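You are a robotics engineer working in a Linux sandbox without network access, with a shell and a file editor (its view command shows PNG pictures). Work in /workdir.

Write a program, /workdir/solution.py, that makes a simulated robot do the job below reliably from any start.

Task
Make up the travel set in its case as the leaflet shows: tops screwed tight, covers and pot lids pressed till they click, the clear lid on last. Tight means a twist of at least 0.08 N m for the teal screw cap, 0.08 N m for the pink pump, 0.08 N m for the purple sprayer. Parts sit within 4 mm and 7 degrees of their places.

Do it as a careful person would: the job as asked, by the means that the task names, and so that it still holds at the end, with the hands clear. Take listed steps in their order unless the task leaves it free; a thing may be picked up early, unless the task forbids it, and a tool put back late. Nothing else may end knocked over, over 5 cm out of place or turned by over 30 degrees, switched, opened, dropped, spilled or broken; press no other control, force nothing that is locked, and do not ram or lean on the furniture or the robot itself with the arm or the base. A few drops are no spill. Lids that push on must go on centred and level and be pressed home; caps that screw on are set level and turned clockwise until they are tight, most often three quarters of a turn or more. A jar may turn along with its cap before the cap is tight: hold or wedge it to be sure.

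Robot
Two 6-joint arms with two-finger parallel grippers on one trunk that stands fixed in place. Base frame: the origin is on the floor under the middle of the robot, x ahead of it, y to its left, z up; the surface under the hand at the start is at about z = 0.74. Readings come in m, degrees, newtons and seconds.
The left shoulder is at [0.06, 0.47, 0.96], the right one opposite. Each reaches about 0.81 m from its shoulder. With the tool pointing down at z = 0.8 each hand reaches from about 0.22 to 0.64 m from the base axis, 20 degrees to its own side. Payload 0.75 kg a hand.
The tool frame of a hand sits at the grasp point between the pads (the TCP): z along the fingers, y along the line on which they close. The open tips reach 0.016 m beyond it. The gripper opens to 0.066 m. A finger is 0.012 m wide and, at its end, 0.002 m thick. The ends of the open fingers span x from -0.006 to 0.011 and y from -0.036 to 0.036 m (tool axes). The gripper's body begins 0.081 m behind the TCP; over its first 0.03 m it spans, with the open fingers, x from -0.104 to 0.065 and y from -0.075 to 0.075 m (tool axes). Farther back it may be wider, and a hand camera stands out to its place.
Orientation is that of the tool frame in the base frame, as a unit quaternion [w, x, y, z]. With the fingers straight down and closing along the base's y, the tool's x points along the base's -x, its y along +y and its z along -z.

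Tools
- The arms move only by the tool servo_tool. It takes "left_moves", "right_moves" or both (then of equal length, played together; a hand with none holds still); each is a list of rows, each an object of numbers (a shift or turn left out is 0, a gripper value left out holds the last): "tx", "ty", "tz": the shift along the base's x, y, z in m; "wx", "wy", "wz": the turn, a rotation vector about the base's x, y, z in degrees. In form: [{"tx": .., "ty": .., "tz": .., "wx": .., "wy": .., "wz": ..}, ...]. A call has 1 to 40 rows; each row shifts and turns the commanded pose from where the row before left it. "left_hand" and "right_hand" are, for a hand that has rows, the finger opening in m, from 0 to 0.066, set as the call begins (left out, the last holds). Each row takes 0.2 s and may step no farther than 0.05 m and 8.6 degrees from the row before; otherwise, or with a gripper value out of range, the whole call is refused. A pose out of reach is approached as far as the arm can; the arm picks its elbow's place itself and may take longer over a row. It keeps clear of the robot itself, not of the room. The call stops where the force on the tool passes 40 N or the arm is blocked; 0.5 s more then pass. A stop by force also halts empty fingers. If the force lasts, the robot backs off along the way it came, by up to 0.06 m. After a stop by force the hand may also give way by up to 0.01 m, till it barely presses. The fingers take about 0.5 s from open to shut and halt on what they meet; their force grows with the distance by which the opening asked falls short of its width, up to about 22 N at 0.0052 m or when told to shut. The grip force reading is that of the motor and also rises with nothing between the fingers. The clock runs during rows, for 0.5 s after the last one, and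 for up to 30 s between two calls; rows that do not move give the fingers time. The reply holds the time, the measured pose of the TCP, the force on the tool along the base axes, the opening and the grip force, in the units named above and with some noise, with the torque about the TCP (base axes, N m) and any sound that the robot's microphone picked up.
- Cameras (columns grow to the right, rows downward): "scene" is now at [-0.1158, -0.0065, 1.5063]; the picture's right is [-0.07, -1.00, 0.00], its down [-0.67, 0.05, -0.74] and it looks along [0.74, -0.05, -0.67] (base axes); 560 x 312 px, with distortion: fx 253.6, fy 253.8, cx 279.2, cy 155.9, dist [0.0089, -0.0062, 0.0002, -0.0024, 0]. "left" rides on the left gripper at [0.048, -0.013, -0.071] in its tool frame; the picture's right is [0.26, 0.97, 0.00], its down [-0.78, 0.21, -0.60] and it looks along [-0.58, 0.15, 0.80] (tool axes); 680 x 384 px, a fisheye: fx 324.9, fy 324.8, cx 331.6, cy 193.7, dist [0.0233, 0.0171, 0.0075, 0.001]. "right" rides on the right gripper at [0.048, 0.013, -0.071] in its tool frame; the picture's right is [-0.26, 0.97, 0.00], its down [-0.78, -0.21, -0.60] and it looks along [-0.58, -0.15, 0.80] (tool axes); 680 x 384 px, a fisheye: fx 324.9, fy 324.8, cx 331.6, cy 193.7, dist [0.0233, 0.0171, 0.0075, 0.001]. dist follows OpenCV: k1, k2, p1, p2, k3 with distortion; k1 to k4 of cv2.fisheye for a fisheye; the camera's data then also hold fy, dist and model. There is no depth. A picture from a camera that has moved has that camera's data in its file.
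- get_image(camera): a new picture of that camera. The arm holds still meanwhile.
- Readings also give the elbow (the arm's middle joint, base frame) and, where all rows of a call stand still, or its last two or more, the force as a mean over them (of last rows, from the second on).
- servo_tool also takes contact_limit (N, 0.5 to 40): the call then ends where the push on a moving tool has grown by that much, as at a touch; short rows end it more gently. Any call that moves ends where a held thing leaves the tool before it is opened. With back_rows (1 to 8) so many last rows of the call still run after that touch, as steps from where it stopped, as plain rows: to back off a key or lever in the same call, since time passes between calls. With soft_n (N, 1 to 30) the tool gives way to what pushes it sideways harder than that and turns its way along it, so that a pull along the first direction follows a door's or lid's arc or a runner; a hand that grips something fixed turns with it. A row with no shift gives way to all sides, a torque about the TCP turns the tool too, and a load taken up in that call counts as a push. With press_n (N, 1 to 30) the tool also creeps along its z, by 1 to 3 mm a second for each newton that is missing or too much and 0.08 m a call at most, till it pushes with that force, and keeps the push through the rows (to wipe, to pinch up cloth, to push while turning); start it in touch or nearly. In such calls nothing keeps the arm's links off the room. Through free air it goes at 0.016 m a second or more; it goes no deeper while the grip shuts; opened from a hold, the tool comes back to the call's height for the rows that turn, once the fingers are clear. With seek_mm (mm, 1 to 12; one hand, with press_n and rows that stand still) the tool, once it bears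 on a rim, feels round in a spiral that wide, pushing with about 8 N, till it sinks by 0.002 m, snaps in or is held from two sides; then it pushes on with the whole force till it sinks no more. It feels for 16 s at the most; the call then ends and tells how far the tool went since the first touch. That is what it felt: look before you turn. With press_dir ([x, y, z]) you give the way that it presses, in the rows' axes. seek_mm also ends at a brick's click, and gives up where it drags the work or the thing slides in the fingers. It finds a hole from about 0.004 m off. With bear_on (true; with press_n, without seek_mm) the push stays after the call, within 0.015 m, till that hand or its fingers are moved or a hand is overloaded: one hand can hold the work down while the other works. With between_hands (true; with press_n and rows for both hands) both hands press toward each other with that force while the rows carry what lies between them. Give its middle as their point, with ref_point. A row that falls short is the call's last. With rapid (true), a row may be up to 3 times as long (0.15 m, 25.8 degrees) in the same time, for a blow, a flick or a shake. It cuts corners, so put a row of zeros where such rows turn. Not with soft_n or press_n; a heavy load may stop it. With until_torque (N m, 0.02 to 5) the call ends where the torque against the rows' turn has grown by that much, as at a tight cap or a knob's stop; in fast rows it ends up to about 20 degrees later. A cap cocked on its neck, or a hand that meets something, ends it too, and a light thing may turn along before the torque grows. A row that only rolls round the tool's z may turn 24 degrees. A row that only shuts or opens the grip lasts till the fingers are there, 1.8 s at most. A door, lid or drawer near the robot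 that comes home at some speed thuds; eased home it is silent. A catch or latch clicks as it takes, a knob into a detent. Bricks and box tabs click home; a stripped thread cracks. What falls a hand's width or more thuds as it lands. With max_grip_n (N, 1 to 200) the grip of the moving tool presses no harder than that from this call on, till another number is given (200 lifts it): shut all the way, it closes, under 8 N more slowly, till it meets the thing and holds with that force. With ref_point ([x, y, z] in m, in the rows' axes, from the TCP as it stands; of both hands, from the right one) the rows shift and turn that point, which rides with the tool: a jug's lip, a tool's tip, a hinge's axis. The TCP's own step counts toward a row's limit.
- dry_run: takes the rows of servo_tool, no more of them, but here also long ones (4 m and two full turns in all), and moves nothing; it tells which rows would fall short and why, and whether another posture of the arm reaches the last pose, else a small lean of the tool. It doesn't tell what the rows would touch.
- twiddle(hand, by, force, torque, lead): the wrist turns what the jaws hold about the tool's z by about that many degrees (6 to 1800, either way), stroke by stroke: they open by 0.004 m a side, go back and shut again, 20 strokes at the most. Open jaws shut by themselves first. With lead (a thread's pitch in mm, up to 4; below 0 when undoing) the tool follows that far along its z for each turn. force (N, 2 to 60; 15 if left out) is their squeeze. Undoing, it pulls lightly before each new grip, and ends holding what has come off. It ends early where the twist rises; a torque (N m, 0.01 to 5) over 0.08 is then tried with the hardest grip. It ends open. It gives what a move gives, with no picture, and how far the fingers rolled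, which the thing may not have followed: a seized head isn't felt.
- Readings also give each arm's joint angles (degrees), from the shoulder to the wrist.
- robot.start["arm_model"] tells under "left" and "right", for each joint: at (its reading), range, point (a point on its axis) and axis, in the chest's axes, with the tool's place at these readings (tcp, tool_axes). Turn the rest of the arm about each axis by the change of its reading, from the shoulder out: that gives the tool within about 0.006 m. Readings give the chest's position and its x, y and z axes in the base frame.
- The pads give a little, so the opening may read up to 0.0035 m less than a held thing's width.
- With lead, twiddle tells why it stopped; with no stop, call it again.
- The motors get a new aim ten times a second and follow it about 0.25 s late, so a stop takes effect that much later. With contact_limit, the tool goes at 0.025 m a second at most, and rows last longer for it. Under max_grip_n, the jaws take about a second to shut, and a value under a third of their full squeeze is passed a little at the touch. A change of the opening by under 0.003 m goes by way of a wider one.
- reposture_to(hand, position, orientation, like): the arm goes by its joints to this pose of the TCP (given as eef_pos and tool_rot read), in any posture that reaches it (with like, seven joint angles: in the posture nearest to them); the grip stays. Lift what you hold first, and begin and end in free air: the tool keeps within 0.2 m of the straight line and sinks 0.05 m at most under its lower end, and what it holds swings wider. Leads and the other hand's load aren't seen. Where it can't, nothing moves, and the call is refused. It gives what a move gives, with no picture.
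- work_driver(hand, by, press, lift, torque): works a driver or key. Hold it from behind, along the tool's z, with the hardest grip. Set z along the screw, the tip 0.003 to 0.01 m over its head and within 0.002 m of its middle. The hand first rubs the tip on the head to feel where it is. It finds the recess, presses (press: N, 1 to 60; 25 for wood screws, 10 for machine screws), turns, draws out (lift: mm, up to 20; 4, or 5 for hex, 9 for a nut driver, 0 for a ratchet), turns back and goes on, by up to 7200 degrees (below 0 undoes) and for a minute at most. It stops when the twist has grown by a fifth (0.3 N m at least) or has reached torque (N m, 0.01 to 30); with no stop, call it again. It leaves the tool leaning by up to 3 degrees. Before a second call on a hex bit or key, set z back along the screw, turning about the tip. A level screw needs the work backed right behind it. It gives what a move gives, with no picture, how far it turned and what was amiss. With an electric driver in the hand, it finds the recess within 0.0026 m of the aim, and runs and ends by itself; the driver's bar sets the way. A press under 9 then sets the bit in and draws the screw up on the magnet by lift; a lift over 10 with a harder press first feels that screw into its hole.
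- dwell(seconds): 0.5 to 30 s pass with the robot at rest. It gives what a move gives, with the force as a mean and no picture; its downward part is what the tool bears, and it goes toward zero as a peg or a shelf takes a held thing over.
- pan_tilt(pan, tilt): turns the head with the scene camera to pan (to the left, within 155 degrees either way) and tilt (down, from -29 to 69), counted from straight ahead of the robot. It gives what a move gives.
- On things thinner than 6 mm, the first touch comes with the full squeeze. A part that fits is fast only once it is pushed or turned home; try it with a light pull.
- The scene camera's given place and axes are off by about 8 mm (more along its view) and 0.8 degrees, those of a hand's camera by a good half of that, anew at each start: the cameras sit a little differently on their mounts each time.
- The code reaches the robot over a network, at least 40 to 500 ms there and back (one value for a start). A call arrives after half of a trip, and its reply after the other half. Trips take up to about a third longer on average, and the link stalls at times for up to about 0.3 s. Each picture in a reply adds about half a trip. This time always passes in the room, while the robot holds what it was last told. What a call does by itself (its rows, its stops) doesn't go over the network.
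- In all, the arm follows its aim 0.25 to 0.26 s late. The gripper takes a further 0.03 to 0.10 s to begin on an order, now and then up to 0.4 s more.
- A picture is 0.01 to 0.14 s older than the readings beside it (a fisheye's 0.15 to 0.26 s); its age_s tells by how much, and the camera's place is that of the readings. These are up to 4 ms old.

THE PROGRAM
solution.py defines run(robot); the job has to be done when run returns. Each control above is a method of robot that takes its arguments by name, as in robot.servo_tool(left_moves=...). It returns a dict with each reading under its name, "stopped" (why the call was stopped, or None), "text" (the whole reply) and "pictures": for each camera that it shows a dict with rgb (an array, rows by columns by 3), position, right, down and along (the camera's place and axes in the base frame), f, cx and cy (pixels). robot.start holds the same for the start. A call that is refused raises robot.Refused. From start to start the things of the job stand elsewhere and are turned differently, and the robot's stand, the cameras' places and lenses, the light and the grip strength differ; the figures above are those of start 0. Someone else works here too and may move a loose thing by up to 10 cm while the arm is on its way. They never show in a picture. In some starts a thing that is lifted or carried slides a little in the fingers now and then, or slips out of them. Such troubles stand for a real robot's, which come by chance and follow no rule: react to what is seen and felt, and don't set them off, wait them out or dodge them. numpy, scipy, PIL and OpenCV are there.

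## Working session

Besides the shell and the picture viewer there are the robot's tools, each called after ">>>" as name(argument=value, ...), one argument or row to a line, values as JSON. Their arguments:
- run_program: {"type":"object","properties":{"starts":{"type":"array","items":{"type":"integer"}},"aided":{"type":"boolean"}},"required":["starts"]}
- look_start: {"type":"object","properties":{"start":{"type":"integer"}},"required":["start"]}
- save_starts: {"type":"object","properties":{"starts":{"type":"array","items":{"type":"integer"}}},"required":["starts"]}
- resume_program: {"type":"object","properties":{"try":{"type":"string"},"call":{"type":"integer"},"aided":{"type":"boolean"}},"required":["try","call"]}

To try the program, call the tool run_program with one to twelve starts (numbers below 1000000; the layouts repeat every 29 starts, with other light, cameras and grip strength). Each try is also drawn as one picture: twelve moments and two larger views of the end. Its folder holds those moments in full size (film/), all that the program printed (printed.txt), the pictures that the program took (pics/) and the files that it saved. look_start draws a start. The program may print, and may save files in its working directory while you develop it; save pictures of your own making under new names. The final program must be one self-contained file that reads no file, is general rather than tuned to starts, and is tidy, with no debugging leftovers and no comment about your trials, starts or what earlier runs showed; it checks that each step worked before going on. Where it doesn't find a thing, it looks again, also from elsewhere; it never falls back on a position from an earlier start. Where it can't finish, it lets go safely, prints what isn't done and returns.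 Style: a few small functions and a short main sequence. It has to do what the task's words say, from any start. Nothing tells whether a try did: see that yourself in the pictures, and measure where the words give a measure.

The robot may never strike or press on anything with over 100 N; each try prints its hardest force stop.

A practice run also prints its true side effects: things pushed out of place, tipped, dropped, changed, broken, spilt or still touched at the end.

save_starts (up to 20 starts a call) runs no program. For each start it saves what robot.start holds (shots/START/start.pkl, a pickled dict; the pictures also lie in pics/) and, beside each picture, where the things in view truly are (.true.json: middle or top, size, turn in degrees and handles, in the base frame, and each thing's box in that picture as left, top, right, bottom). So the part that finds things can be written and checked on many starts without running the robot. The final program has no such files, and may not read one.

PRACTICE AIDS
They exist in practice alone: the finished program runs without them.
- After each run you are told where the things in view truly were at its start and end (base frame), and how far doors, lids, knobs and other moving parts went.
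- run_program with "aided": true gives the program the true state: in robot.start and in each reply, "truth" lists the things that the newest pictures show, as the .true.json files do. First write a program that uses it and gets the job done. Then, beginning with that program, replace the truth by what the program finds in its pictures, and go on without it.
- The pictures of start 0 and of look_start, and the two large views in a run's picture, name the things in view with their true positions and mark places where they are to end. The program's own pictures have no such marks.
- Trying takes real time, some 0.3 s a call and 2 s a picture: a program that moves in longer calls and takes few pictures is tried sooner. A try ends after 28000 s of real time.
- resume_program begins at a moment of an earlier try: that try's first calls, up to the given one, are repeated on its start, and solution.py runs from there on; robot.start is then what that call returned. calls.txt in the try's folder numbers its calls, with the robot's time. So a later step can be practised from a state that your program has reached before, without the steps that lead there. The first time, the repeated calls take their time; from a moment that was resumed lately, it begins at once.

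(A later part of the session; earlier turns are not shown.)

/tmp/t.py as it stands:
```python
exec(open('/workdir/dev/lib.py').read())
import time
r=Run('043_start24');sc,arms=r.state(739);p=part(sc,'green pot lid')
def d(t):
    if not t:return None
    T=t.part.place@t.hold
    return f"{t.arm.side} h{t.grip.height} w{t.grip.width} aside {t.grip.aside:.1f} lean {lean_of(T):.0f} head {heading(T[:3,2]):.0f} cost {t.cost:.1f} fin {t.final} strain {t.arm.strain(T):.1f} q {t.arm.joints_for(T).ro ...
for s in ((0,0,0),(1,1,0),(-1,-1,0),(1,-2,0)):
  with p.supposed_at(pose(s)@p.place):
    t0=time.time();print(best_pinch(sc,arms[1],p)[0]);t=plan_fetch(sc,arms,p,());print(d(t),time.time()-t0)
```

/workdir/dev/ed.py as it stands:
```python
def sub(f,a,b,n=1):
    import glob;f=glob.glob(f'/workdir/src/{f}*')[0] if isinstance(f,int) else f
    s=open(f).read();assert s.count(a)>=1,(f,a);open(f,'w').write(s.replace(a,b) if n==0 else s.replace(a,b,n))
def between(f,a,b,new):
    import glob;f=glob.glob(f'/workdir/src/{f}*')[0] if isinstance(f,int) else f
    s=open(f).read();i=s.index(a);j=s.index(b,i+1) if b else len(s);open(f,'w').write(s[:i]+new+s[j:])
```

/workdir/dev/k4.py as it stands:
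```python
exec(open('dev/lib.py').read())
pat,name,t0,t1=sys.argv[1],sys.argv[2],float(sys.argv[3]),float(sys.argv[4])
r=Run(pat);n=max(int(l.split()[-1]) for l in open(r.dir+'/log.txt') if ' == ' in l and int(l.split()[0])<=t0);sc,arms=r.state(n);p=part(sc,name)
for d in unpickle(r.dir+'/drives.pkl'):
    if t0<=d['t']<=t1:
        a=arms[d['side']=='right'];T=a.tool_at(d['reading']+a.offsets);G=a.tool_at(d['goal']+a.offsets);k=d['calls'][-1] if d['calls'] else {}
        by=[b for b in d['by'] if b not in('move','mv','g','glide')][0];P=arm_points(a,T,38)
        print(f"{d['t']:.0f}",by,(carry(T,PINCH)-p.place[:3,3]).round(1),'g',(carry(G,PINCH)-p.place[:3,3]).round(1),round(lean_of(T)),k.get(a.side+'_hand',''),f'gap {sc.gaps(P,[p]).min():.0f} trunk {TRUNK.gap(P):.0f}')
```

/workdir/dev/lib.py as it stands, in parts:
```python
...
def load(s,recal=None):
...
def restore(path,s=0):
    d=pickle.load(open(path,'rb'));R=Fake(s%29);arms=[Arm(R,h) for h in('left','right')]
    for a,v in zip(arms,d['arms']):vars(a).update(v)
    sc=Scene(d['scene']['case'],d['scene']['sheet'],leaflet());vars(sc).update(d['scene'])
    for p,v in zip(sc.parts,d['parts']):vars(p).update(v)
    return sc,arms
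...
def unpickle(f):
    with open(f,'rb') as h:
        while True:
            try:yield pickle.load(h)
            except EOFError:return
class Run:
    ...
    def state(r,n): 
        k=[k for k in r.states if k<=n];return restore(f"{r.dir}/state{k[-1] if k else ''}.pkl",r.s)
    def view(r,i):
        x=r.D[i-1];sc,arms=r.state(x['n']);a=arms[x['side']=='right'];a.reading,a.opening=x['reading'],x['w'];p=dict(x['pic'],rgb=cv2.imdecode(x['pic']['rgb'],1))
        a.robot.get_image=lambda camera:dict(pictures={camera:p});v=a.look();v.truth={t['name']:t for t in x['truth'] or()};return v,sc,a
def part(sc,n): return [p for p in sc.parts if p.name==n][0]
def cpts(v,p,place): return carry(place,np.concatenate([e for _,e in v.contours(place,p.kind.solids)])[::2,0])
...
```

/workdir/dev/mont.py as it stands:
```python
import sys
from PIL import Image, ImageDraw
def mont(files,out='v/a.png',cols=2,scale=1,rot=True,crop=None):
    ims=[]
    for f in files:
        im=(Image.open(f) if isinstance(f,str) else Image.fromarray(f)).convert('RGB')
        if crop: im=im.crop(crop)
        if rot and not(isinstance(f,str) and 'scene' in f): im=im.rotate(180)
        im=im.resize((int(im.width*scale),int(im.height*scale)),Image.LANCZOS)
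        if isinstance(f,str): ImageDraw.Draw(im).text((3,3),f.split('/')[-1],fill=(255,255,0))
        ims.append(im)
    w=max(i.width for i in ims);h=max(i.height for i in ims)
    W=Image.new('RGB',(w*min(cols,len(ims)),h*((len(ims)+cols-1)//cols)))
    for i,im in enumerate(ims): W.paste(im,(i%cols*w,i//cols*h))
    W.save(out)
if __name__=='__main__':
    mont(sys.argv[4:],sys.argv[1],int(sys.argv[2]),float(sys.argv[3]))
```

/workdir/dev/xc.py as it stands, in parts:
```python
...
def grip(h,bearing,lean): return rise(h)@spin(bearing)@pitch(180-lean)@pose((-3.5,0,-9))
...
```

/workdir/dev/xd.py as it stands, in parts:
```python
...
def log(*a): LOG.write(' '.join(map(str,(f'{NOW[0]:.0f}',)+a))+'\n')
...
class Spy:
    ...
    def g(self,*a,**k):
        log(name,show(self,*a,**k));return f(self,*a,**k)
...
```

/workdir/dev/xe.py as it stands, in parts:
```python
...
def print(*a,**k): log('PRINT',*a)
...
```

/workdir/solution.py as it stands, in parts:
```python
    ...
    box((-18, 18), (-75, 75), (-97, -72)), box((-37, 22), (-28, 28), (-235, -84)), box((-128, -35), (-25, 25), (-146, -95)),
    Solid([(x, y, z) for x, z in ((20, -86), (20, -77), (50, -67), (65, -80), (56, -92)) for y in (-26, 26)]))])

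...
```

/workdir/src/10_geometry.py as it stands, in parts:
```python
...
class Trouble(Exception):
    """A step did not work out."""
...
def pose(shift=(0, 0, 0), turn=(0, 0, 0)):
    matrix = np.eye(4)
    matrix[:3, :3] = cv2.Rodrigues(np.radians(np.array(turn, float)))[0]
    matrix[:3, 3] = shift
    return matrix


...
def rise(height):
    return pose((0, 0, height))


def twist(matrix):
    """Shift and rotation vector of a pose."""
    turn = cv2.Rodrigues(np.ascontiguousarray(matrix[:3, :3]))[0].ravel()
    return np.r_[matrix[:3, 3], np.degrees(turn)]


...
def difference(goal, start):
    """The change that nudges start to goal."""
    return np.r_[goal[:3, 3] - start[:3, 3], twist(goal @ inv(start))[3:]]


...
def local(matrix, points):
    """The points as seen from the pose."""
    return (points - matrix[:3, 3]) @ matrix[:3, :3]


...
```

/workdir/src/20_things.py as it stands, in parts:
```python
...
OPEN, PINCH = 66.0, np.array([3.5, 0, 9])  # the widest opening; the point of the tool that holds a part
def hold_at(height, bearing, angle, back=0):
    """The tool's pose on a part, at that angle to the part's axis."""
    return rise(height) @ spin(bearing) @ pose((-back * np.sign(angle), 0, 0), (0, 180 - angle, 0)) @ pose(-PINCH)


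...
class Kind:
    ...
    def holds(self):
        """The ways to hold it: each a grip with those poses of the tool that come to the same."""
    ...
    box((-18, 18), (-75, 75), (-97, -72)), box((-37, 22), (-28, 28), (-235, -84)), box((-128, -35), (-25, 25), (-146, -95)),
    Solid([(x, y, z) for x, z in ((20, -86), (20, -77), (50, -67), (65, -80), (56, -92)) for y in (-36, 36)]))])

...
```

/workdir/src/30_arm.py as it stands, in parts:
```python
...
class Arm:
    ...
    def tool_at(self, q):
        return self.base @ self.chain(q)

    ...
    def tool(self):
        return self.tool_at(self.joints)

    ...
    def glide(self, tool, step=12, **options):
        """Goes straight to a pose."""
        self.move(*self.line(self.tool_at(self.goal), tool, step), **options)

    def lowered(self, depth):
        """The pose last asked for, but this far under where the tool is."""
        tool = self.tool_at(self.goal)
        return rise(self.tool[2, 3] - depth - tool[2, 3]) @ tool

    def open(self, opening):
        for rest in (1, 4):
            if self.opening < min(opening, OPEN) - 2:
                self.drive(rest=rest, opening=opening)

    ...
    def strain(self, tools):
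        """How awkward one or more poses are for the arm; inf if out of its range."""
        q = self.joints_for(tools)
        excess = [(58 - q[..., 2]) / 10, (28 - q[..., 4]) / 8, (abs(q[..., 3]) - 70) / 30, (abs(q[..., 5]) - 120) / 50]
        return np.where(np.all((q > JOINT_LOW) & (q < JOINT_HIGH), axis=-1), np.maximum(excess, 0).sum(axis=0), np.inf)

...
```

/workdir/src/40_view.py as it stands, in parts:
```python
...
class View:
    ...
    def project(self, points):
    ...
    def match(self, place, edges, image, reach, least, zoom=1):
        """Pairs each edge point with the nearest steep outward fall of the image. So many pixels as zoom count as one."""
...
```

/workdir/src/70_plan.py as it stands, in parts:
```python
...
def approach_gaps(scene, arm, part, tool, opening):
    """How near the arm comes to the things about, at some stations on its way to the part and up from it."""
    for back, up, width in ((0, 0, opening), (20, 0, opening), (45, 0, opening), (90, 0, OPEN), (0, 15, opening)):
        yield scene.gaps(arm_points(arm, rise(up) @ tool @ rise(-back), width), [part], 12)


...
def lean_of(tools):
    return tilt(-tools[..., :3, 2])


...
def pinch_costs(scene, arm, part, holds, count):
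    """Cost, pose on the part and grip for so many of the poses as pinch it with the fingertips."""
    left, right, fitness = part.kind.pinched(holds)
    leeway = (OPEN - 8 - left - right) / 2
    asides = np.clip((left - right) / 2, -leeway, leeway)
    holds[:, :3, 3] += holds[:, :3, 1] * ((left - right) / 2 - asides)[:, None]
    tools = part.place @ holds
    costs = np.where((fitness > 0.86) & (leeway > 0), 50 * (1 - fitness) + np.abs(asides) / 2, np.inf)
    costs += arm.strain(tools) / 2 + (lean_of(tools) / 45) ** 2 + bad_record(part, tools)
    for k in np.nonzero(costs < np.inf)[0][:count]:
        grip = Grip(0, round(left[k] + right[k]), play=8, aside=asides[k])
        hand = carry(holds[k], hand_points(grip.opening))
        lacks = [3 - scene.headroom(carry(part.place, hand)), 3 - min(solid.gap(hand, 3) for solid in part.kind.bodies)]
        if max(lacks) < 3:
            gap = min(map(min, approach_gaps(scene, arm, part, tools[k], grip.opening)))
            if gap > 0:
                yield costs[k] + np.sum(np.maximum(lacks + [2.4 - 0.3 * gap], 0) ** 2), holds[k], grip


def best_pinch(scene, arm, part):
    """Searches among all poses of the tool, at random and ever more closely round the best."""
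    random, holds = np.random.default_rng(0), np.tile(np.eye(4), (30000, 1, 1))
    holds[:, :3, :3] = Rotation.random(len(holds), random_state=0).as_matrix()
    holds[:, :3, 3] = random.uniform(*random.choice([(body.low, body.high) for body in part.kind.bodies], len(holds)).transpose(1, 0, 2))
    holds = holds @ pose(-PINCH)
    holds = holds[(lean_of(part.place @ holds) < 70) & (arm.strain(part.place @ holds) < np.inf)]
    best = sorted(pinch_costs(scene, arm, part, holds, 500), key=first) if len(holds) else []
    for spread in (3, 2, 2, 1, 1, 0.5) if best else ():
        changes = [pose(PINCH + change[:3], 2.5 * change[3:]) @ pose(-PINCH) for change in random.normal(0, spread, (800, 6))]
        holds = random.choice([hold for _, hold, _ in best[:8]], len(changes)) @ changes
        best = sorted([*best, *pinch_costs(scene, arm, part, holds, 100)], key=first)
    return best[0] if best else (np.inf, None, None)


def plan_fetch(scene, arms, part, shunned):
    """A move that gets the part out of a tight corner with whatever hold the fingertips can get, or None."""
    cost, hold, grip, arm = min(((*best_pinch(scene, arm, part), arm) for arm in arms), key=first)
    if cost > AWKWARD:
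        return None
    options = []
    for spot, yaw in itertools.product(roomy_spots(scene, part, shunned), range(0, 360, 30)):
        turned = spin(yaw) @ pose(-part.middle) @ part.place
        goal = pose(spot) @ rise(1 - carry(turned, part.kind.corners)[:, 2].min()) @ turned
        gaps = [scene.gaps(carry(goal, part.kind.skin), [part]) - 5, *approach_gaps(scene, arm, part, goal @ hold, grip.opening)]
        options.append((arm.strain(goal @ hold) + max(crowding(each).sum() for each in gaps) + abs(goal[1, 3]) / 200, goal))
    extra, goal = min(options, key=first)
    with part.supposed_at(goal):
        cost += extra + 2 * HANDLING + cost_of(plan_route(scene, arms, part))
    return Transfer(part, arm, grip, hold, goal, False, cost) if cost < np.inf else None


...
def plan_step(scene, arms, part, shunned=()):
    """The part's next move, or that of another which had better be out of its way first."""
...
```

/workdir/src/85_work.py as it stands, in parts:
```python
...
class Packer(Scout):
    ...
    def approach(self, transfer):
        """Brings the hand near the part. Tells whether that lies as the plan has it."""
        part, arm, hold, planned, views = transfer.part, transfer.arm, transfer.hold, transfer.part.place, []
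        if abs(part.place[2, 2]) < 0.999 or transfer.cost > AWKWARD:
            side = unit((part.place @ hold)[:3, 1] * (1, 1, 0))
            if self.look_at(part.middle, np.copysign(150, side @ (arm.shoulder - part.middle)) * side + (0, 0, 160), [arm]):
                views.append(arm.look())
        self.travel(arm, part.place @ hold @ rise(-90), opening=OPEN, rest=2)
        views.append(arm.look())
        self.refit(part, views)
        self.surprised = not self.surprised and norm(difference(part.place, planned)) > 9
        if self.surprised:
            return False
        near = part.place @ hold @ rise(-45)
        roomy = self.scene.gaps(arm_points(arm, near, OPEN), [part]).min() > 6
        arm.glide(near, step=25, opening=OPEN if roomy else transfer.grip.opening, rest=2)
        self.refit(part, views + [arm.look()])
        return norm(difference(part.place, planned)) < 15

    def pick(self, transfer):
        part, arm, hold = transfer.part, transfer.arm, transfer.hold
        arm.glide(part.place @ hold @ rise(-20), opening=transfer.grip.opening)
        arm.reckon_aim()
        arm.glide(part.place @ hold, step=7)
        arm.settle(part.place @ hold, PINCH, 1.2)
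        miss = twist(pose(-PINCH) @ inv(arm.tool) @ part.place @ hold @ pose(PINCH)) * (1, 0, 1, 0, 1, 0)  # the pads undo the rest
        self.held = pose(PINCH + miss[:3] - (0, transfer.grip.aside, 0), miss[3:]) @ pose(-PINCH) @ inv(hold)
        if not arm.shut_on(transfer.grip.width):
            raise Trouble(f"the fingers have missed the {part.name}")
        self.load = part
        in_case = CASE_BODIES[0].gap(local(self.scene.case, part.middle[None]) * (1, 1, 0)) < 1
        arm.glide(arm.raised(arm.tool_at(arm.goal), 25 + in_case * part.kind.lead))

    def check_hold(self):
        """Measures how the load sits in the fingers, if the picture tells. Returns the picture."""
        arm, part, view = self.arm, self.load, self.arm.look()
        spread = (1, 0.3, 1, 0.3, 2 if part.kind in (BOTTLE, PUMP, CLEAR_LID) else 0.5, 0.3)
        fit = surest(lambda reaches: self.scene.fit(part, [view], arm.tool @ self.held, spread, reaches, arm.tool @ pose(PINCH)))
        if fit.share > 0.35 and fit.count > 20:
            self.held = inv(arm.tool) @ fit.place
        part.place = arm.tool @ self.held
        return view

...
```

```bash
cd /workdir; cat > /tmp/e.py <<'EOF'
exec(open('/workdir/dev/ed.py').read())
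sub(70,'''            if gap > 0:
                yield costs[k] + np.sum(np.maximum(lacks + [2.4 - 0.3 * gap], 0) ** 2), holds[k], grip
''','''            yield costs[k] + np.sum(np.maximum(lacks + [2.4 - 0.3 * gap, 3 - 1.5 * gap], 0) ** 2), holds[k], grip
''')
EOF
python /tmp/e.py; python /tmp/t.py; cat > dev/p1.py <<'EOF'
exec(open('/workdir/dev/lib.py').read())
import time
def d(t):
    if not t:return None
    T=t.part.place@t.hold
    return f"{t.part.name} {t.arm.side[0]}{t.grip.height} w{t.grip.width} s{t.grip.aside:.0f} l{lean_of(T):.0f} c{t.cost:.0f} gaps {min(round(g.min()) for g in approach_gaps(sc,t.arm,t.part,T,t.grip.opening))}"
for f in sorted(glob.glob('runs/04[0-3]*/log.txt'))[int(sys.argv[1])::2]:
    seen=set()
    for l in open(f):
        m=re.match(r'\d+ == (.*) call (\d+)',l)
        if m:name,n=m[1],int(m[2]);fresh=True
        m=re.match(r'\d+ (?:pick|approach) (.* [LR]-?\d+b?) a\S+ (l\d+)\S+ c(\d+)',l)
        if m and int(m[3])>=21 and 'name' in dir() and fresh and name not in seen:
            fresh=False;seen.add(name);r=Run(f.split('/')[1]);sc,arms=r.state(n);p=part(sc,name)
            if p.place is None:continue
            t0=time.time();print(f[5:16],m[1],m[2],'c'+m[3],'=>',d(plan_step(sc,arms,p)),f'{time.time()-t0:.0f}s',flush=True)
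EOF
(python dev/p1.py 0 > /tmp/o0 & python dev/p1.py 1 >/tmp/o1; wait); cat /tmp/o0 /tmp/o1
```

```text
24.51405043049938
None 5.3336403369903564
18.670699017206424
right h0 w39 aside -2.8 lean 41 head -11 cost 36.6 fin False strain 1.8 q [ 32.  69.  40. -40.  45.  76.] pinch [-6.55  5.   13.52] y [0.34 0.93 0.13] gaps [4, 0, 11, 12, 3] 4.680060386657715
9.87227467016864
right h0 w40 aside -1.1 lean 45 head -13 cost 27.8 fin False strain 1.6 q [ 32.  69.  42. -47.  44.  85.] pinch [-0.26  0.75 13.89] y [0.37 0.91 0.15] gaps [4, 3, 2, 12, 2] 4.172321319580078
19.886809157741208
right h0 w39 aside -2.3 lean 41 head -12 cost 37.8 fin False strain 1.7 q [ 31.  69.  41. -40.  44.  76.] pinch [-5.89  4.17 13.  ] y [0.33 0.94 0.12] gaps [0, 0, 10, 12, 1] 4.28406548500061
040_start10 pink pump L0 l42 c28 => None 6s
040_start10 pink cover R17 l30 c21 => pink cover r17 w26 s0 l30 c21 gaps 10 0s
040_start14 purple bottle L0 l42 c39 => purple bottle l0 w35 s-0 l44 c44 gaps 12 4s
040_start14 pink pump R0 l20 c24 => pink pump r0 w26 s-0 l20 c24 gaps 12 5s
041_start14 pink pump R0 l20 c24 => pink pump r0 w26 s-0 l20 c24 gaps 12 4s
042_start16 teal screw cap R11 l40 c21 => teal screw cap r11 w26 s0 l40 c21 gaps 3 0s
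042_start16 pink pump R0 l2 c22 => pink pump r0 w41 s0 l7 c25 gaps 12 13s
042_start16 purple sprayer R0 l27 c23 => purple sprayer r0 w26 s0 l25 c24 gaps 8 8s
042_start19 teal bottle L50 l45 c26 => teal bottle l50 w35 s0 l45 c26 gaps 12 14s
043_start22 pink pump R0 l15 c25 => pink pump r0 w26 s0 l20 c26 gaps 6 4s
043_start24 yellow pot lid R10 l40 c21 => yellow pot lid r10.5 w39 s0 l40 c21 gaps 10 1s
043_start24 green pot lid R0 l55 c28 => None 2s
043_start26 pink bottle L50 l0 c21 => pink bottle l50 w35 s0 l0 c21 gaps 12 1s
043_start26 pink pump R10 l12 c21 => pink pump r10 w26 s0 l18 c17 gaps 5 0s
043_start28 pink pump R10 l38 c23 => pink pump r10 w26 s0 l38 c23 gaps 10 0s
043_start28 purple sprayer R10 l18 c21 => purple sprayer r10 w26 s0 l24 c22 gaps 12 0s
040_start11 purple sprayer R10 l23 c21 => purple sprayer r10 w26 s0 l23 c21 gaps 6 1s
040_start13 pink bottle L50 l10 c22 => pink bottle l50 w35 s0 l10 c22 gaps 12 1s
040_start13 purple sprayer R0 l26 c24 => purple sprayer r0 w26 s-0 l26 c25 gaps 8 13s
040_start6/ pink bottle L50 l0 c21 => pink bottle l50 w35 s0 l0 c21 gaps 12 1s
040_start6/ teal screw cap R11 l16 c21 => teal screw cap r11 w26 s0 l16 c21 gaps 2 0s
040_start6/ purple sprayer L0 l46 c33 => purple sprayer l0 w42 s0 l44 c32 gaps 7 3s
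042_start15 pink pump R0 l26 c23 => pink pump r0 w26 s-0 l31 c23 gaps 12 4s
042_start15 purple sprayer R0 l9 c22 => purple sprayer r0 w42 s0 l7 c23 gaps 11 4s
042_start17 pink pump R10 l5 c21 => pink pump r10 w26 s0 l15 c22 gaps 12 1s
042_start17 yellow pot lid R0 l55 c22 => yellow pot lid r0 w39 s2 l54 c25 gaps 3 5s
042_start20 pink pump R0 l33 c29 => pink pump r0 w42 s-0 l43 c33 gaps 11 4s
043_start16 teal screw cap R11 l40 c23 => teal screw cap r11 w26 s0 l40 c23 gaps 2 0s
043_start16 pink pump R0 l2 c22 => pink pump r0 w41 s0 l7 c25 gaps 12 13s
043_start16 purple sprayer R0 l26 c23 => purple sprayer r0 w26 s0 l22 c23 gaps 7 4s
043_start25 purple bottle L50 l0 c26 => purple bottle l50 w35 s0 l0 c26 gaps 12 4s
043_start25 pink pump R10 l5 c21 => pink pump r10 w26 s0 l5 c21 gaps 10 0s
043_start27 pink bottle L50 l1 c21 => pink bottle l50 w35 s0 l1 c21 gaps 12 1s
043_start27 teal screw cap R11 l12 c22 => teal screw cap r11 w26 s0 l12 c22 gaps 4 1s
043_start27 purple sprayer R10 l1 c21 => purple sprayer r10 w26 s0 l1 c21 gaps 10 1s
```

```bash
cd /workdir; head -c 1200 dev/h1.py; echo; echo ------; head -c 1500 dev/h2.py; echo; ls v | head -50
```

```text
exec(open('dev/lib.py').read())
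r=Run('034_start4');T=pickle.load(open(r.dir+'/tools.pkl','rb'));ims=[]
BOX=eval(sys.argv[1])
for i in map(int,sys.argv[2:]):
    v,sc,a=r.view(i);tool,w=T[i-1]
    # rectified pinhole view, tool z down
    c=carry(tool,(0,0,-60));f=unit(carry(tool,(0,0,local(tool,v.eye)[2]))-v.eye);d=tool[:3,2];x=np.cross(d,f);K=2.5
    g=np.mgrid[-150:25:1/K,-125:125:1/K];P=tool[:3,3]+g[0][...,None]*d+g[1][...,None]*x
    im=sample(v.rgb,v.project(P));im=(255*(im/255).clip(0,1)**0.5).astype(np.uint8).copy()
    def px(p):
        p=carry(tool,p);ray=p-v.eye;p=v.eye+ray*((tool[:3,3]-v.eye)@f/(ray@f));p=p-tool[:3,3];return int((p@x+125)*K),int((p@d+150)*K)
    for b in BOX:
        C=list(itertools.product(*b))
        for p,q in itertools.combinations(C,2):
            if sum(u!=w for u,w in zip(p,q))==1:cv2.line(im,px(p),px(q),(255,255,0),1)
    ims.append(im);print(i,local(tool,v.eye),w)
mont(ims,'v/a.png',2,1,False)

------
__name__='x';exec(open('dev/c1.py').read())
def getscene(s):
    g=sorted(glob.glob(f'runs/*_start{s}/state.pkl'))
    if g:return restore(g[-1],s)
    V,case,T,sv,A=load(s);P,sh=pickle.load(open(f'data/sc{s}.pk','rb'));sc=Scene(case,sh)
    for p,(pl,c) in zip(sc.parts,P):p.place=pl
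    return sc,list(A.values())
@lru_cache(maxsize=None)
def pinches(kind,count=400000,cone=0.9):
    rng=np.random.default_rng(0)
    turns=Rotation.random(count,random_state=0).as_matrix();ways=turns[:,:,1]
    lows,highs=np.array([(s.low,s.high) for s in kind.solids])[rng.integers(len(kind.solids),size=count)].transpose(1,0,2)
    pts=rng.uniform(lows,highs);ends=np.full((2,count),-np.inf);sq=np.zeros((2,count))
    for s in kind.solids:
        rates=ways@s.normals.T+1e-12;cr=-(pts@s.normals.T+s.offsets)/rates
        t=[np.where(sg*rates>0,sg*cr,np.inf) for sg in(1,-1)];hit=t[0].min(axis=1)+t[1].min(axis=1)>0
        for k in(0,1):
            i=t[k].argmin(axis=1);m=hit&(t[k].min(axis=1)>ends[k]);ends[k][m]=t[k].min(axis=1)[m];sq[k][m]=np.abs(rates[np.arange(count),i])[m]
    w=ends.sum(axis=0);ok=(sq.min(axis=0)>cone)&(w<55)
    T=np.tile(np.eye(4),(ok.sum(),1,1));T[:,:3,:3]=turns[ok];T[:,:3,3]=pts[ok]+ways[ok]*(ends[0][ok]-ends[1][ok])[:,None]/2
    return T@pose((-3.5,0,-12)),w[ok],sq.min(axis=0)[ok]
for x in sys.argv[1:]:
    s,n=x.split(':');sc,arms=getscene(int(s));p=part(sc,n);H,W,Q=pinches(p.kind);T=p.place@H;a=arms[1]
    ok=np.nonzero((lean_of(T)<70)&(a.strain(T)<np.inf))[0];R=[]
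 
a.png
all0.png
all1.png
all2.png
b.png
c.png
o1
o2
plan.txt
plan2.txt
```

```bash
cd /workdir; python - <<'EOF'
exec(open('dev/lib.py').read())
r=Run('034_start4');T=pickle.load(open(r.dir+'/tools.pkl','rb'))
for i in range(1,len(T)+1):
    v,sc,a=r.view(i);print(i,a.side,local(T[i-1][0],v.eye),T[i-1][1])
EOF
python dev/h1.py "[((-18,18),(-75,75),(-97,-72))]" 1 2 3 4 >/dev/null
```

```text
1 right [ -22.5  -228.91  -79.88] 65.8
2 right [ -42.79 -225.81  -84.09] 40.0
3 right [-189.27 -131.2   -85.09] 40.0
4 right [-226.59   41.58  -85.21] 40.0
5 right [-131.13  188.93  -84.95] 40.0
6 right [-38.59 226.73 -85.3 ] 40.0
7 right [ 130.31 -188.89  -84.66] 66.0
8 right [225.89 -40.69 -84.87] 66.0
```

View /workdir/v/a.png

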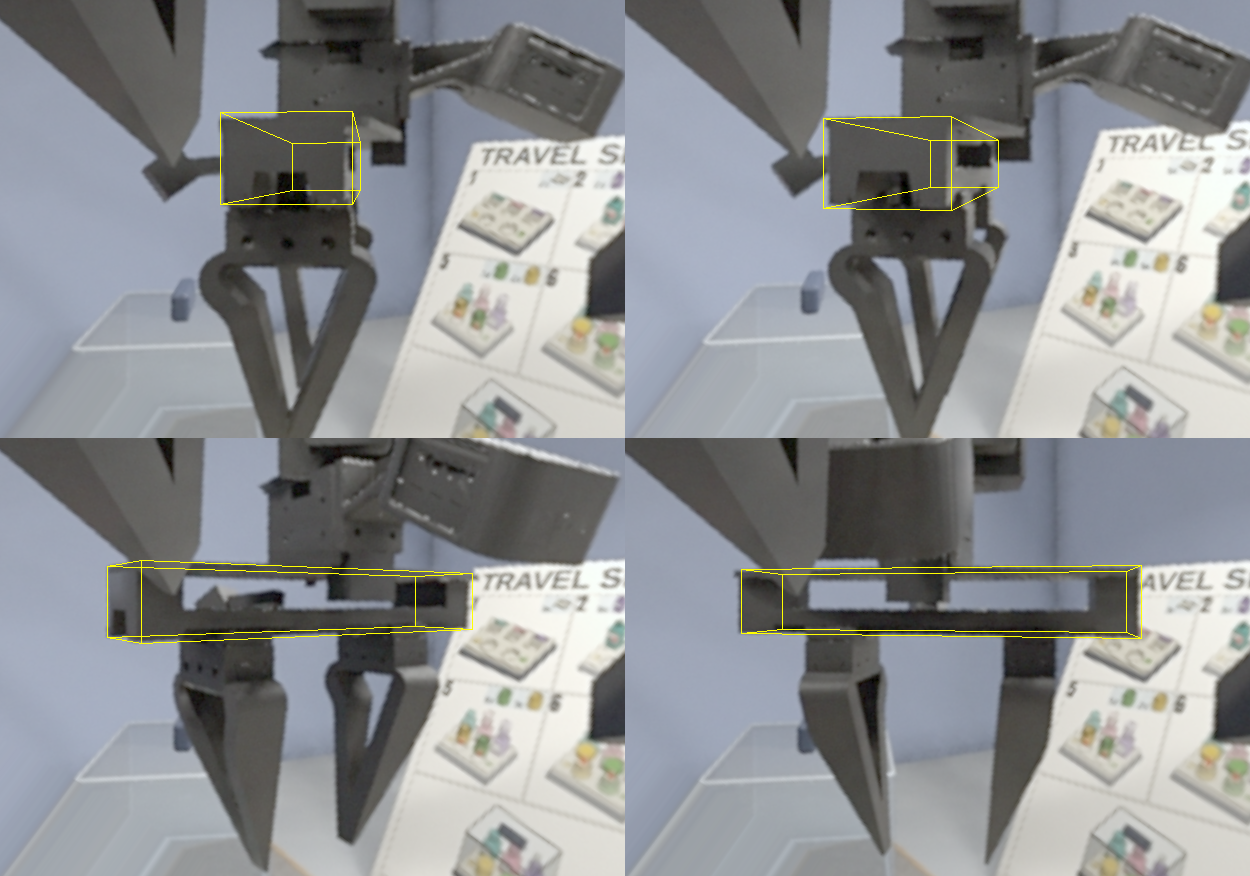

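```bash
cd /workdir; python dev/h1.py "[((20,65),(-26,26),(-92,-67))]" 7 8 1 6 >/dev/null
```

```text
(no output)
```

View /workdir/v/a.png

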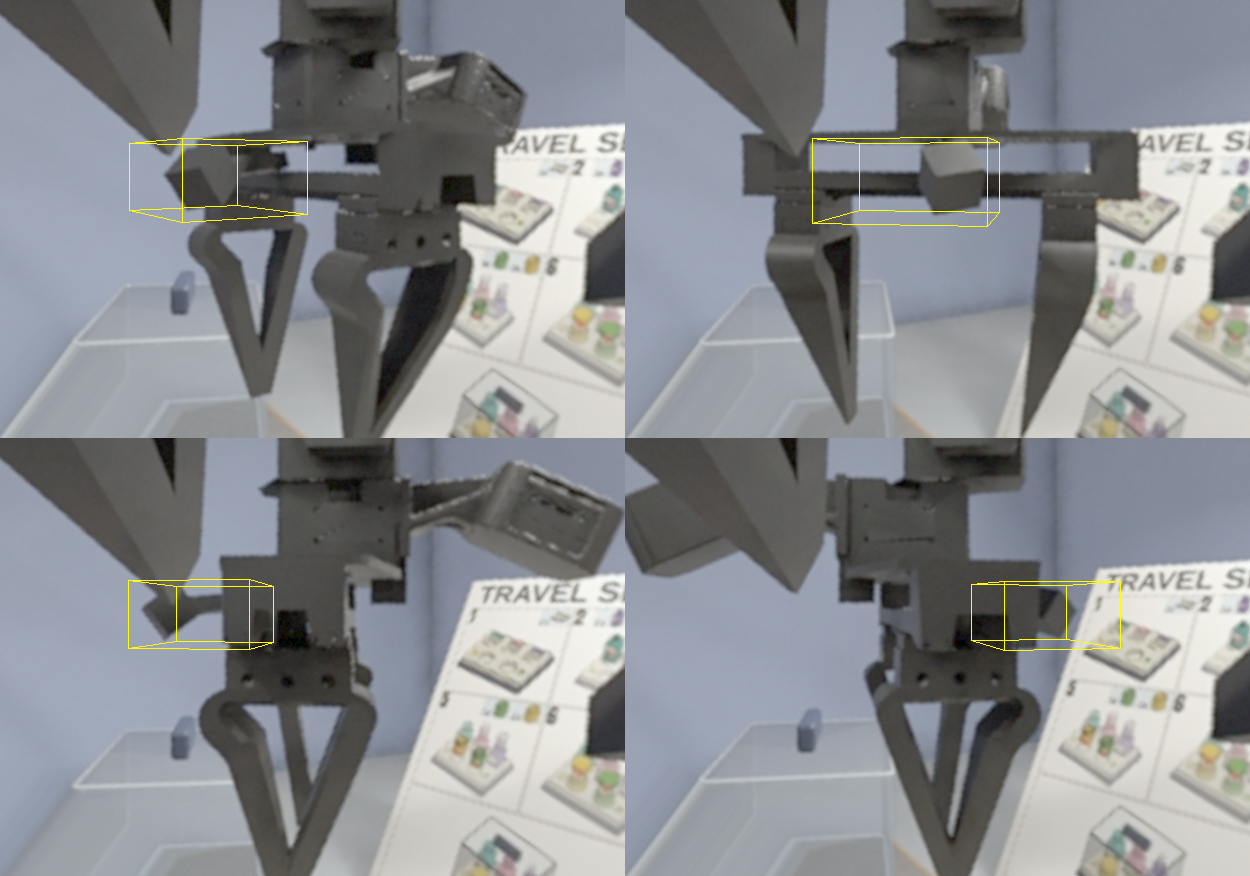

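```bash
cd /workdir; cat > /tmp/e.py <<'EOF'
exec(open('/workdir/dev/ed.py').read())
sub(20,"for y in (-36, 36)","for y in (-26, 26)")
between(70,"def best_pinch","def plan_fetch",'''def best_pinch(scene, arm, part):
    """Searches among all poses of the tool: at random, then ever more closely round each of the best few."""
    random, holds = np.random.default_rng(0), np.tile(np.eye(4), (60000, 1, 1))
    holds[:, :3, :3] = Rotation.random(len(holds), random_state=0).as_matrix()
    holds[:, :3, 3] = random.uniform(*random.choice([(body.low, body.high) for body in part.kind.bodies], len(holds)).transpose(1, 0, 2))
    holds = holds @ pose(-PINCH)
    holds = holds[(lean_of(part.place @ holds) < 70) & (arm.strain(part.place @ holds) < np.inf)]

    def improved(best):
        scatter = np.diag((9.0, 9, 9, 50, 50, 50))
        for _ in range(12):
            middle = best[1] @ pose(PINCH)
            changes = [pose(change[:3], change[3:]) for change in random.multivariate_normal(np.zeros(6), scatter, 300)]
            leading = sorted([best, *pinch_costs(scene, arm, part, middle @ changes @ pose(-PINCH), 30)], key=first)[:6]
            steps = np.array([twist(inv(middle) @ hold @ pose(PINCH)) for _, hold, _ in leading])
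            best, scatter = leading[0], 0.5 * scatter + steps.T @ steps / 12
        return best

    seeds = sorted(pinch_costs(scene, arm, part, holds, 500), key=first)[:4] if len(holds) else []
    return min(map(improved, seeds), key=first, default=(np.inf, None, None))


''')
EOF
python /tmp/e.py; sed -i 's/print(best_pinch(sc,arms\[1\],p)\[0\]);//' /tmp/t.py; python /tmp/t.py; python -m cProfile -s tottime /tmp/t.py | head -30 | tail -22 | cut -c1-140
```

```text
right h0 w40 aside 0.3 lean 42 head -13 cost 25.3 fin False strain 1.7 q [ 32.  69.  41. -42.  46.  80.] pinch [-5.31  1.51 13.97] y [0.37 0.92 0.14] gaps [5, 2, 9, 12, 2] 6.7061662673950195
right h0 w40 aside 0.1 lean 45 head -13 cost 25.5 fin False strain 1.6 q [ 32.  69.  42. -47.  43.  81.] pinch [-2.27  0.27 13.79] y [0.32 0.94 0.11] gaps [2, 1, 3, 12, 1] 4.7147276401519775
right h0 w38 aside 0.0 lean 38 head -12 cost 28.2 fin False strain 1.9 q [ 31.  69.  39. -34.  48.  73.] pinch [-10.04   3.61  14.73] y [0.37 0.92 0.13] gaps [3, 3, 12, 12, 5] 4.615547180175781
right h0 w40 aside 0.9 lean 45 head -15 cost 25.1 fin False strain 1.6 q [ 32.  69.  42. -46.  45.  84.] pinch [-4.71  0.51 14.19] y [0.38 0.92 0.13] gaps [5, 2, 4, 12, 2] 4.899566411972046
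   ncalls  tottime  percall  cumtime  percall filename:lineno(function)
   626493    4.380    0.000    4.380    0.000 {method 'reduce' of 'numpy.ufunc' objects}
   142723    2.604    0.000    5.382    0.000 20_things.py:34(gap)
   969029    2.339    0.000    2.441    0.000 10_geometry.py:68(carry)
    28451    1.911    0.000   16.799    0.001 60_scene.py:44(gaps)
   959637    1.795    0.000    3.164    0.000 _linalg.py:2623(norm)
      314    1.545    0.005    1.545    0.005 {method 'argsort' of 'numpy.ndarray' objects}
    25613    1.364    0.000    2.664    0.000 30_arm.py:38(unchain)
   142822    0.966    0.000    0.966    0.000 10_geometry.py:72(local)
   907986    0.828    0.000    0.828    0.000 _methods.py:98(_clip)
   164438    0.751    0.000    0.751    0.000 {Rodrigues}
   907790    0.657    0.000    2.299    0.000 fromnumeric.py:2241(clip)
   882177    0.515    0.000    0.515    0.000 {method 'dot' of 'numpy.ndarray' objects}
   908778    0.362    0.000    1.677    0.000 fromnumeric.py:51(_wrapfunc)
   163286    0.349    0.000    1.472    0.000 10_geometry.py:31(pose)
    29024    0.310    0.000    0.433    0.000 _index_tricks_impl.py:344(__getitem__)
    24559    0.307    0.000    4.539    0.000 70_plan.py:9(arm_points)
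   883273    0.290    0.000    1.073    0.000 {method 'clip' of 'numpy.ndarray' objects}
   191749    0.268    0.000    0.372    0.000 _twodim_base_impl.py:176(eye)
    27115    0.267    0.000    0.465    0.000 function_base.py:26(linspace)
   885000    0.215    0.000    0.215    0.000 {method 'ravel' of 'numpy.ndarray' objects}
    51226    0.209    0.000    0.281    0.000 shape_base.py:380(stack)
```

```bash
cd /workdir; sed -i "s/f'gap {sc.gaps(P,\[p\]).min():.0f} trunk {TRUNK.gap(P):.0f}'/f'gap {sc.gaps(P,[p]).min():.0f}',T[:3,1].round(2),d['reading'].round()[1:3]/" dev/k4.py; sed -i "s/p=part(sc,name)/p=part(sc,name);p.place=p.place if p.place is not None else pose(p.last_seen-(0,0,p.kind.middle[2]))/" dev/k4.py; python dev/k4.py 043_start24 'green pot lid' 1150 1167;  python dev/k4.py 043_start24 'green pot lid' 1415 1432; (python dev/p1.py 0 > /tmp/o0 & python dev/p1.py 1 >/tmp/o1; wait); cat /tmp/o0 /tmp/o1 | grep "[lr]0 \|None"
```

```text
1154 travel [-62.5  14.7  86. ] g [-62.3  13.   83. ] 41 0.066 gap 20 [0.3  0.95 0.09] [50. 64.]
1156 approach [-34.2   5.6  48. ] g [-34.3   7.   49. ] 41 0.047 gap 12 [0.3  0.95 0.09] [58. 55.]
1157 pick [-18.7   6.   32.7] g [-18.5   3.7  30.1] 41 0.047 gap -1 [0.3  0.95 0.09] [63. 49.]
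1159 pick [-3.3  8.4 29.2] g [-5.7  1.  14.9] 42  gap 4 [0.29 0.95 0.09] [68. 40.]
1164 shut_on [-1.1 11.3 30.8] g [-5.7  1.  14.9] 42 0.0 gap 6 [0.26 0.96 0.08] [68. 40.]
1166 pick [-5.6  0.9 37. ] g [-5.7  1.  39.9] 41  gap 10 [0.29 0.95 0.08] [66. 42.]
1415 travel [-104.8  -90.4  120.2] g [-106.4  -91.3  123.4] 47 0.066 gap 20 [0.42 0.58 0.7 ] [41. 77.]
1420 travel [-67.6  19.9  80.1] g [-67.7  15.7  77.6] 45 0.066 gap 20 [0.33 0.94 0.12] [51. 66.]
1421 approach [-36.    5.5  47.9] g [-36.6   8.7  46. ] 45 0.047 gap 5 [0.33 0.94 0.11] [59. 57.]
1423 pick [-20.9   7.   36.5] g [-19.6   4.8  28.4] 46 0.047 gap 0 [0.32 0.94 0.12] [63. 51.]
1424 pick [-0.5 11.1 33.5] g [-5.7  1.7 14.3] 47  gap 6 [0.31 0.94 0.13] [68. 41.]
1430 shut_on [ 2.3 14.7 36.2] g [-5.7  1.7 14.3] 48 0.0 gap 9 [0.27 0.96 0.11] [68. 40.]
1431 pick [-6.6 13.9 35.8] g [-5.7  1.7 39.3] 47  gap 6 [0.27 0.96 0.09] [67. 43.]
040_start10 pink pump L0 l42 c28 => pink pump l0 w13 s-0 l42 c31 gaps 2 15s
040_start14 purple bottle L0 l42 c39 => purple bottle l0 w17 s-0 l18 c37 gaps 12 6s
040_start14 pink pump R0 l20 c24 => pink pump r0 w26 s0 l16 c24 gaps 9 9s
041_start14 pink pump R0 l20 c24 => pink pump r0 w26 s0 l16 c24 gaps 9 9s
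042_start16 pink pump R0 l2 c22 => pink pump r0 w41 s-0 l2 c22 gaps 12 11s
042_start16 purple sprayer R0 l27 c23 => purple sprayer r0 w26 s-0 l23 c24 gaps 9 8s
043_start22 pink pump R0 l15 c25 => pink pump r0 w26 s0 l20 c25 gaps 7 7s
043_start24 green pot lid R0 l55 c28 => green pot lid r0 w40 s0 l42 c25 gaps 2 5s
043_start26 pink bottle L50 l0 c21 => pink bottle l50 w35 s0 l0 c21 gaps 12 1s
040_start13 purple sprayer R0 l26 c24 => purple sprayer r0 w26 s0 l26 c24 gaps 7 9s
040_start6/ pink bottle L50 l0 c21 => pink bottle l50 w35 s0 l0 c21 gaps 12 1s
040_start6/ purple sprayer L0 l46 c33 => purple sprayer l0 w26 s-0 l37 c37 gaps 5 7s
042_start15 pink pump R0 l26 c23 => pink pump r0 w26 s0 l26 c23 gaps 12 7s
042_start15 purple sprayer R0 l9 c22 => purple sprayer r0 w41 s0 l10 c23 gaps 11 7s
042_start17 yellow pot lid R0 l55 c22 => yellow pot lid r0 w39 s-0 l55 c22 gaps 5 13s
042_start20 pink pump R0 l33 c29 => pink pump r0 w26 s-8 l33 c33 gaps 8 3s
043_start16 pink pump R0 l2 c22 => pink pump r0 w41 s-0 l2 c22 gaps 12 10s
043_start16 purple sprayer R0 l26 c23 => purple sprayer r0 w26 s-0 l23 c23 gaps 7 8s
043_start25 purple bottle L50 l0 c26 => purple bottle l50 w35 s0 l0 c26 gaps 12 7s
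```

```bash
cd /workdir; cat > /tmp/t2.py <<'EOF'
exec(open('/workdir/dev/lib.py').read())
from collections import defaultdict
S=defaultdict(list)
for d in sorted(glob.glob('runs/04[23]*')):
    sc,arms=restore(d+'/state.pkl',int(d.split('start')[1]));prev=None;k=0
    for x in unpickle(d+'/drives.pkl'):
        a=arms[x['side']=='right'];T=a.tool_at(x['reading']+a.offsets);G=a.tool_at(x['goal']+a.offsets)
        by=[b for b in x['by'] if b not in('move','mv','g','glide','mm')][0];k=k+1 if by==prev else 0;prev=by
        S[by+(str(min(k,2)) if by in('pick','insert','set_down','release') else '')].append((norm(T[:3,3]-G[:3,3]),d[5:],round(x['t'])))
for k,v in S.items():
    v.sort();print(k,len(v),np.percentile([x[0] for x in v],[50,95,99]).round(1),[(round(a),b[2]+b[9:],c) for a,b,c in v[-4:]])
EOF
python /tmp/t2.py
```

```text
find_case 28 [2.4 4.4 4.8] [(4, '323', 5), (4, '219', 3), (4, '221', 4), (5, '221', 1)]
travel 1483 [2.7 6.6 9.5] [(13, '219', 248), (14, '324', 1390), (15, '219', 196), (22, '216', 754)]
calibrate 247 [2.3 5.3 7. ] [(7, '323', 86), (7, '325', 50), (7, '217', 48), (7, '316', 49)]
pick0 455 [1.8 5.8 9.6] [(12, '219', 251), (13, '219', 192), (13, '324', 1431), (28, '324', 1112)]
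pick1 229 [ 1.5  4.9 18.8] [(18, '216', 744), (19, '324', 1270), (22, '324', 1424), (23, '324', 1376)]
pick2 91 [1.3 4.  9.4] [(6, '216', 527), (6, '215', 696), (6, '216', 713), (36, '216', 746)]
shut_on 578 [ 1.4  4.4 20.2] [(26, '324', 1381), (26, '324', 1383), (36, '216', 748), (36, '216', 747)]
insert0 269 [2.1 4.9 6.7] [(7, '325', 892), (7, '323', 1306), (8, '323', 291), (9, '316', 370)]
insert1 192 [1.9 3.9 5.7] [(5, '323', 1471), (6, '327', 193), (6, '326', 1327), (7, '322', 1359)]
sink 3214 [2.2 5.1 8.4] [(13, '325', 314), (13, '324', 1576), (13, '324', 1577), (14, '217', 582)]
release0 522 [1.3 5.  8.7] [(10, '322', 1381), (11, '221', 525), (11, '215', 460), (12, '216', 689)]
open 566 [ 1.5  6.4 11.9] [(14, '219', 1032), (19, '217', 870), (22, '324', 1384), (35, '216', 749)]
release1 261 [2.  6.4 9.3] [(9, '221', 526), (10, '322', 1383), (12, '215', 462), (13, '216', 691)]
settle 981 [2.2 5.6 8.6] [(12, '217', 781), (12, '216', 714), (12, '316', 727), (20, '217', 866)]
set_down0 50 [1.7 3.7 5.4] [(4, '322', 617), (4, '327', 524), (5, '323', 422), (6, '324', 822)]
set_down1 50 [1.9 4.3 5.5] [(4, '324', 823), (4, '327', 526), (5, '221', 1019), (6, '323', 423)]
screw 1262 [1.2 4.5 7.5] [(11, '219', 1084), (13, '215', 428), (13, '219', 1108), (17, '219', 1034)]
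recover 10 [ 4.2 14.7 17.6] [(6, '323', 1148), (7, '327', 303), (10, '324', 1386), (18, '216', 751)]
press 67 [2.4 4.1 4.7] [(4, '326', 1297), (4, '322', 1261), (5, '326', 1126), (5, '322', 1260)]
seat 26 [2.2 4.9 9.2] [(4, '217', 1279), (4, '325', 315), (5, '217', 1020), (11, '219', 636)]
approach 139 [1.8 4.4 6.1] [(6, '325', 1015), (6, '328', 1130), (6, '322', 422), (14, '324', 1110)]
```

```bash
cd /workdir; cat > /tmp/e.py <<'EOF'
exec(open('/workdir/dev/ed.py').read())
sub(30,"    def lowered(",'''    def reach(self, tool, **options):
        """Glides to a pose in free air."""
        self.glide(tool, **options)
        if norm(difference(self.tool, tool)[:3]) > 11:
            raise Trouble("the hand has met something")

    def lowered(''')
sub(85,"arm.glide(near,","arm.reach(near,")
sub(85,"arm.glide(part.place @ hold @ rise(-20)","arm.reach(part.place @ hold @ rise(-20)")
sub(85,"arm.glide(part.place @ hold, step=7)","arm.reach(part.place @ hold, step=7)")
sub(85,'''        spread = (1, 0.3, 1, 0.3, 2 if''','''        if arm.opening < 1:
            raise Trouble(f"the {part.name} has slipped out")
        spread = (1, 0.3, 1, 0.3, 2 if''')
EOF
python /tmp/e.py; grep -h -A6 "bottle [LR]" runs/04*/log.txt | grep "bottle [LR]\|check_hold" | awk '/bottle/{h=$0;n=0} /check_hold/{if(n++==0){split($NF,a,"[t/]"); if((a[2]-a[3])^2>=4)print h, "|", $0}}' | cut -c1-170; cat > /tmp/t2.py <<'EOF'
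exec(open('/workdir/dev/lib.py').read())
r=Run('043_start25');ims=[]
for i in (61,62):
    v,sc,a=r.view(i);p=part(sc,'purple bottle');im=v.raw.copy()
    best=min((hold_at(77,b,-50) for b in range(0,360,30)),key=lambda h:norm((a.tool@inv(h))[:3,0]-(-1,0,0)))
    for q in v.project(cpts(v,p,a.tool@inv(best))):cv2.circle(im,tuple(np.round(q).astype(int)),1,(255,255,0),-1)
    ims.append(im[:300,150:550])
mont(ims,'v/a.png',2,1.6)
EOF
python /tmp/t2.py
```

```text
210 pick pink bottle L50 a-50 l40>50 c14 | 232    check_hold #49 [ 8.   0.2  7.8 -0.   8.3 -0.1] 0.58/52 w33.8 ERR [ 4.4 -0.2  0.4] t8/1
484 pick purple bottle R50 a40 l40>40 c12 | 503    check_hold #20 [ 2.1 -0.4 -8.1 -0.1  2.7  0.1] 0.96/107 w34.0 ERR [ 0.5  3.3 -0.3] t3/1
189 approach pink bottle L50 a-40 l40>40 c14 | 204    check_hold #51 [1.8 0.2 1.8 0.  1.7 0. ] 1.00/36 w33.9 ERR [ 1.  -0.5 -0.4] t2/0
262 approach purple bottle R77 a-50 l40>50 c19 | 294    check_hold #61 [ 2.8 -0.1  3.7  0.1  4.6 -0. ] 1.00/60 w16.6 ERR [ 0.4  0.8 -0.2] t4/0
```

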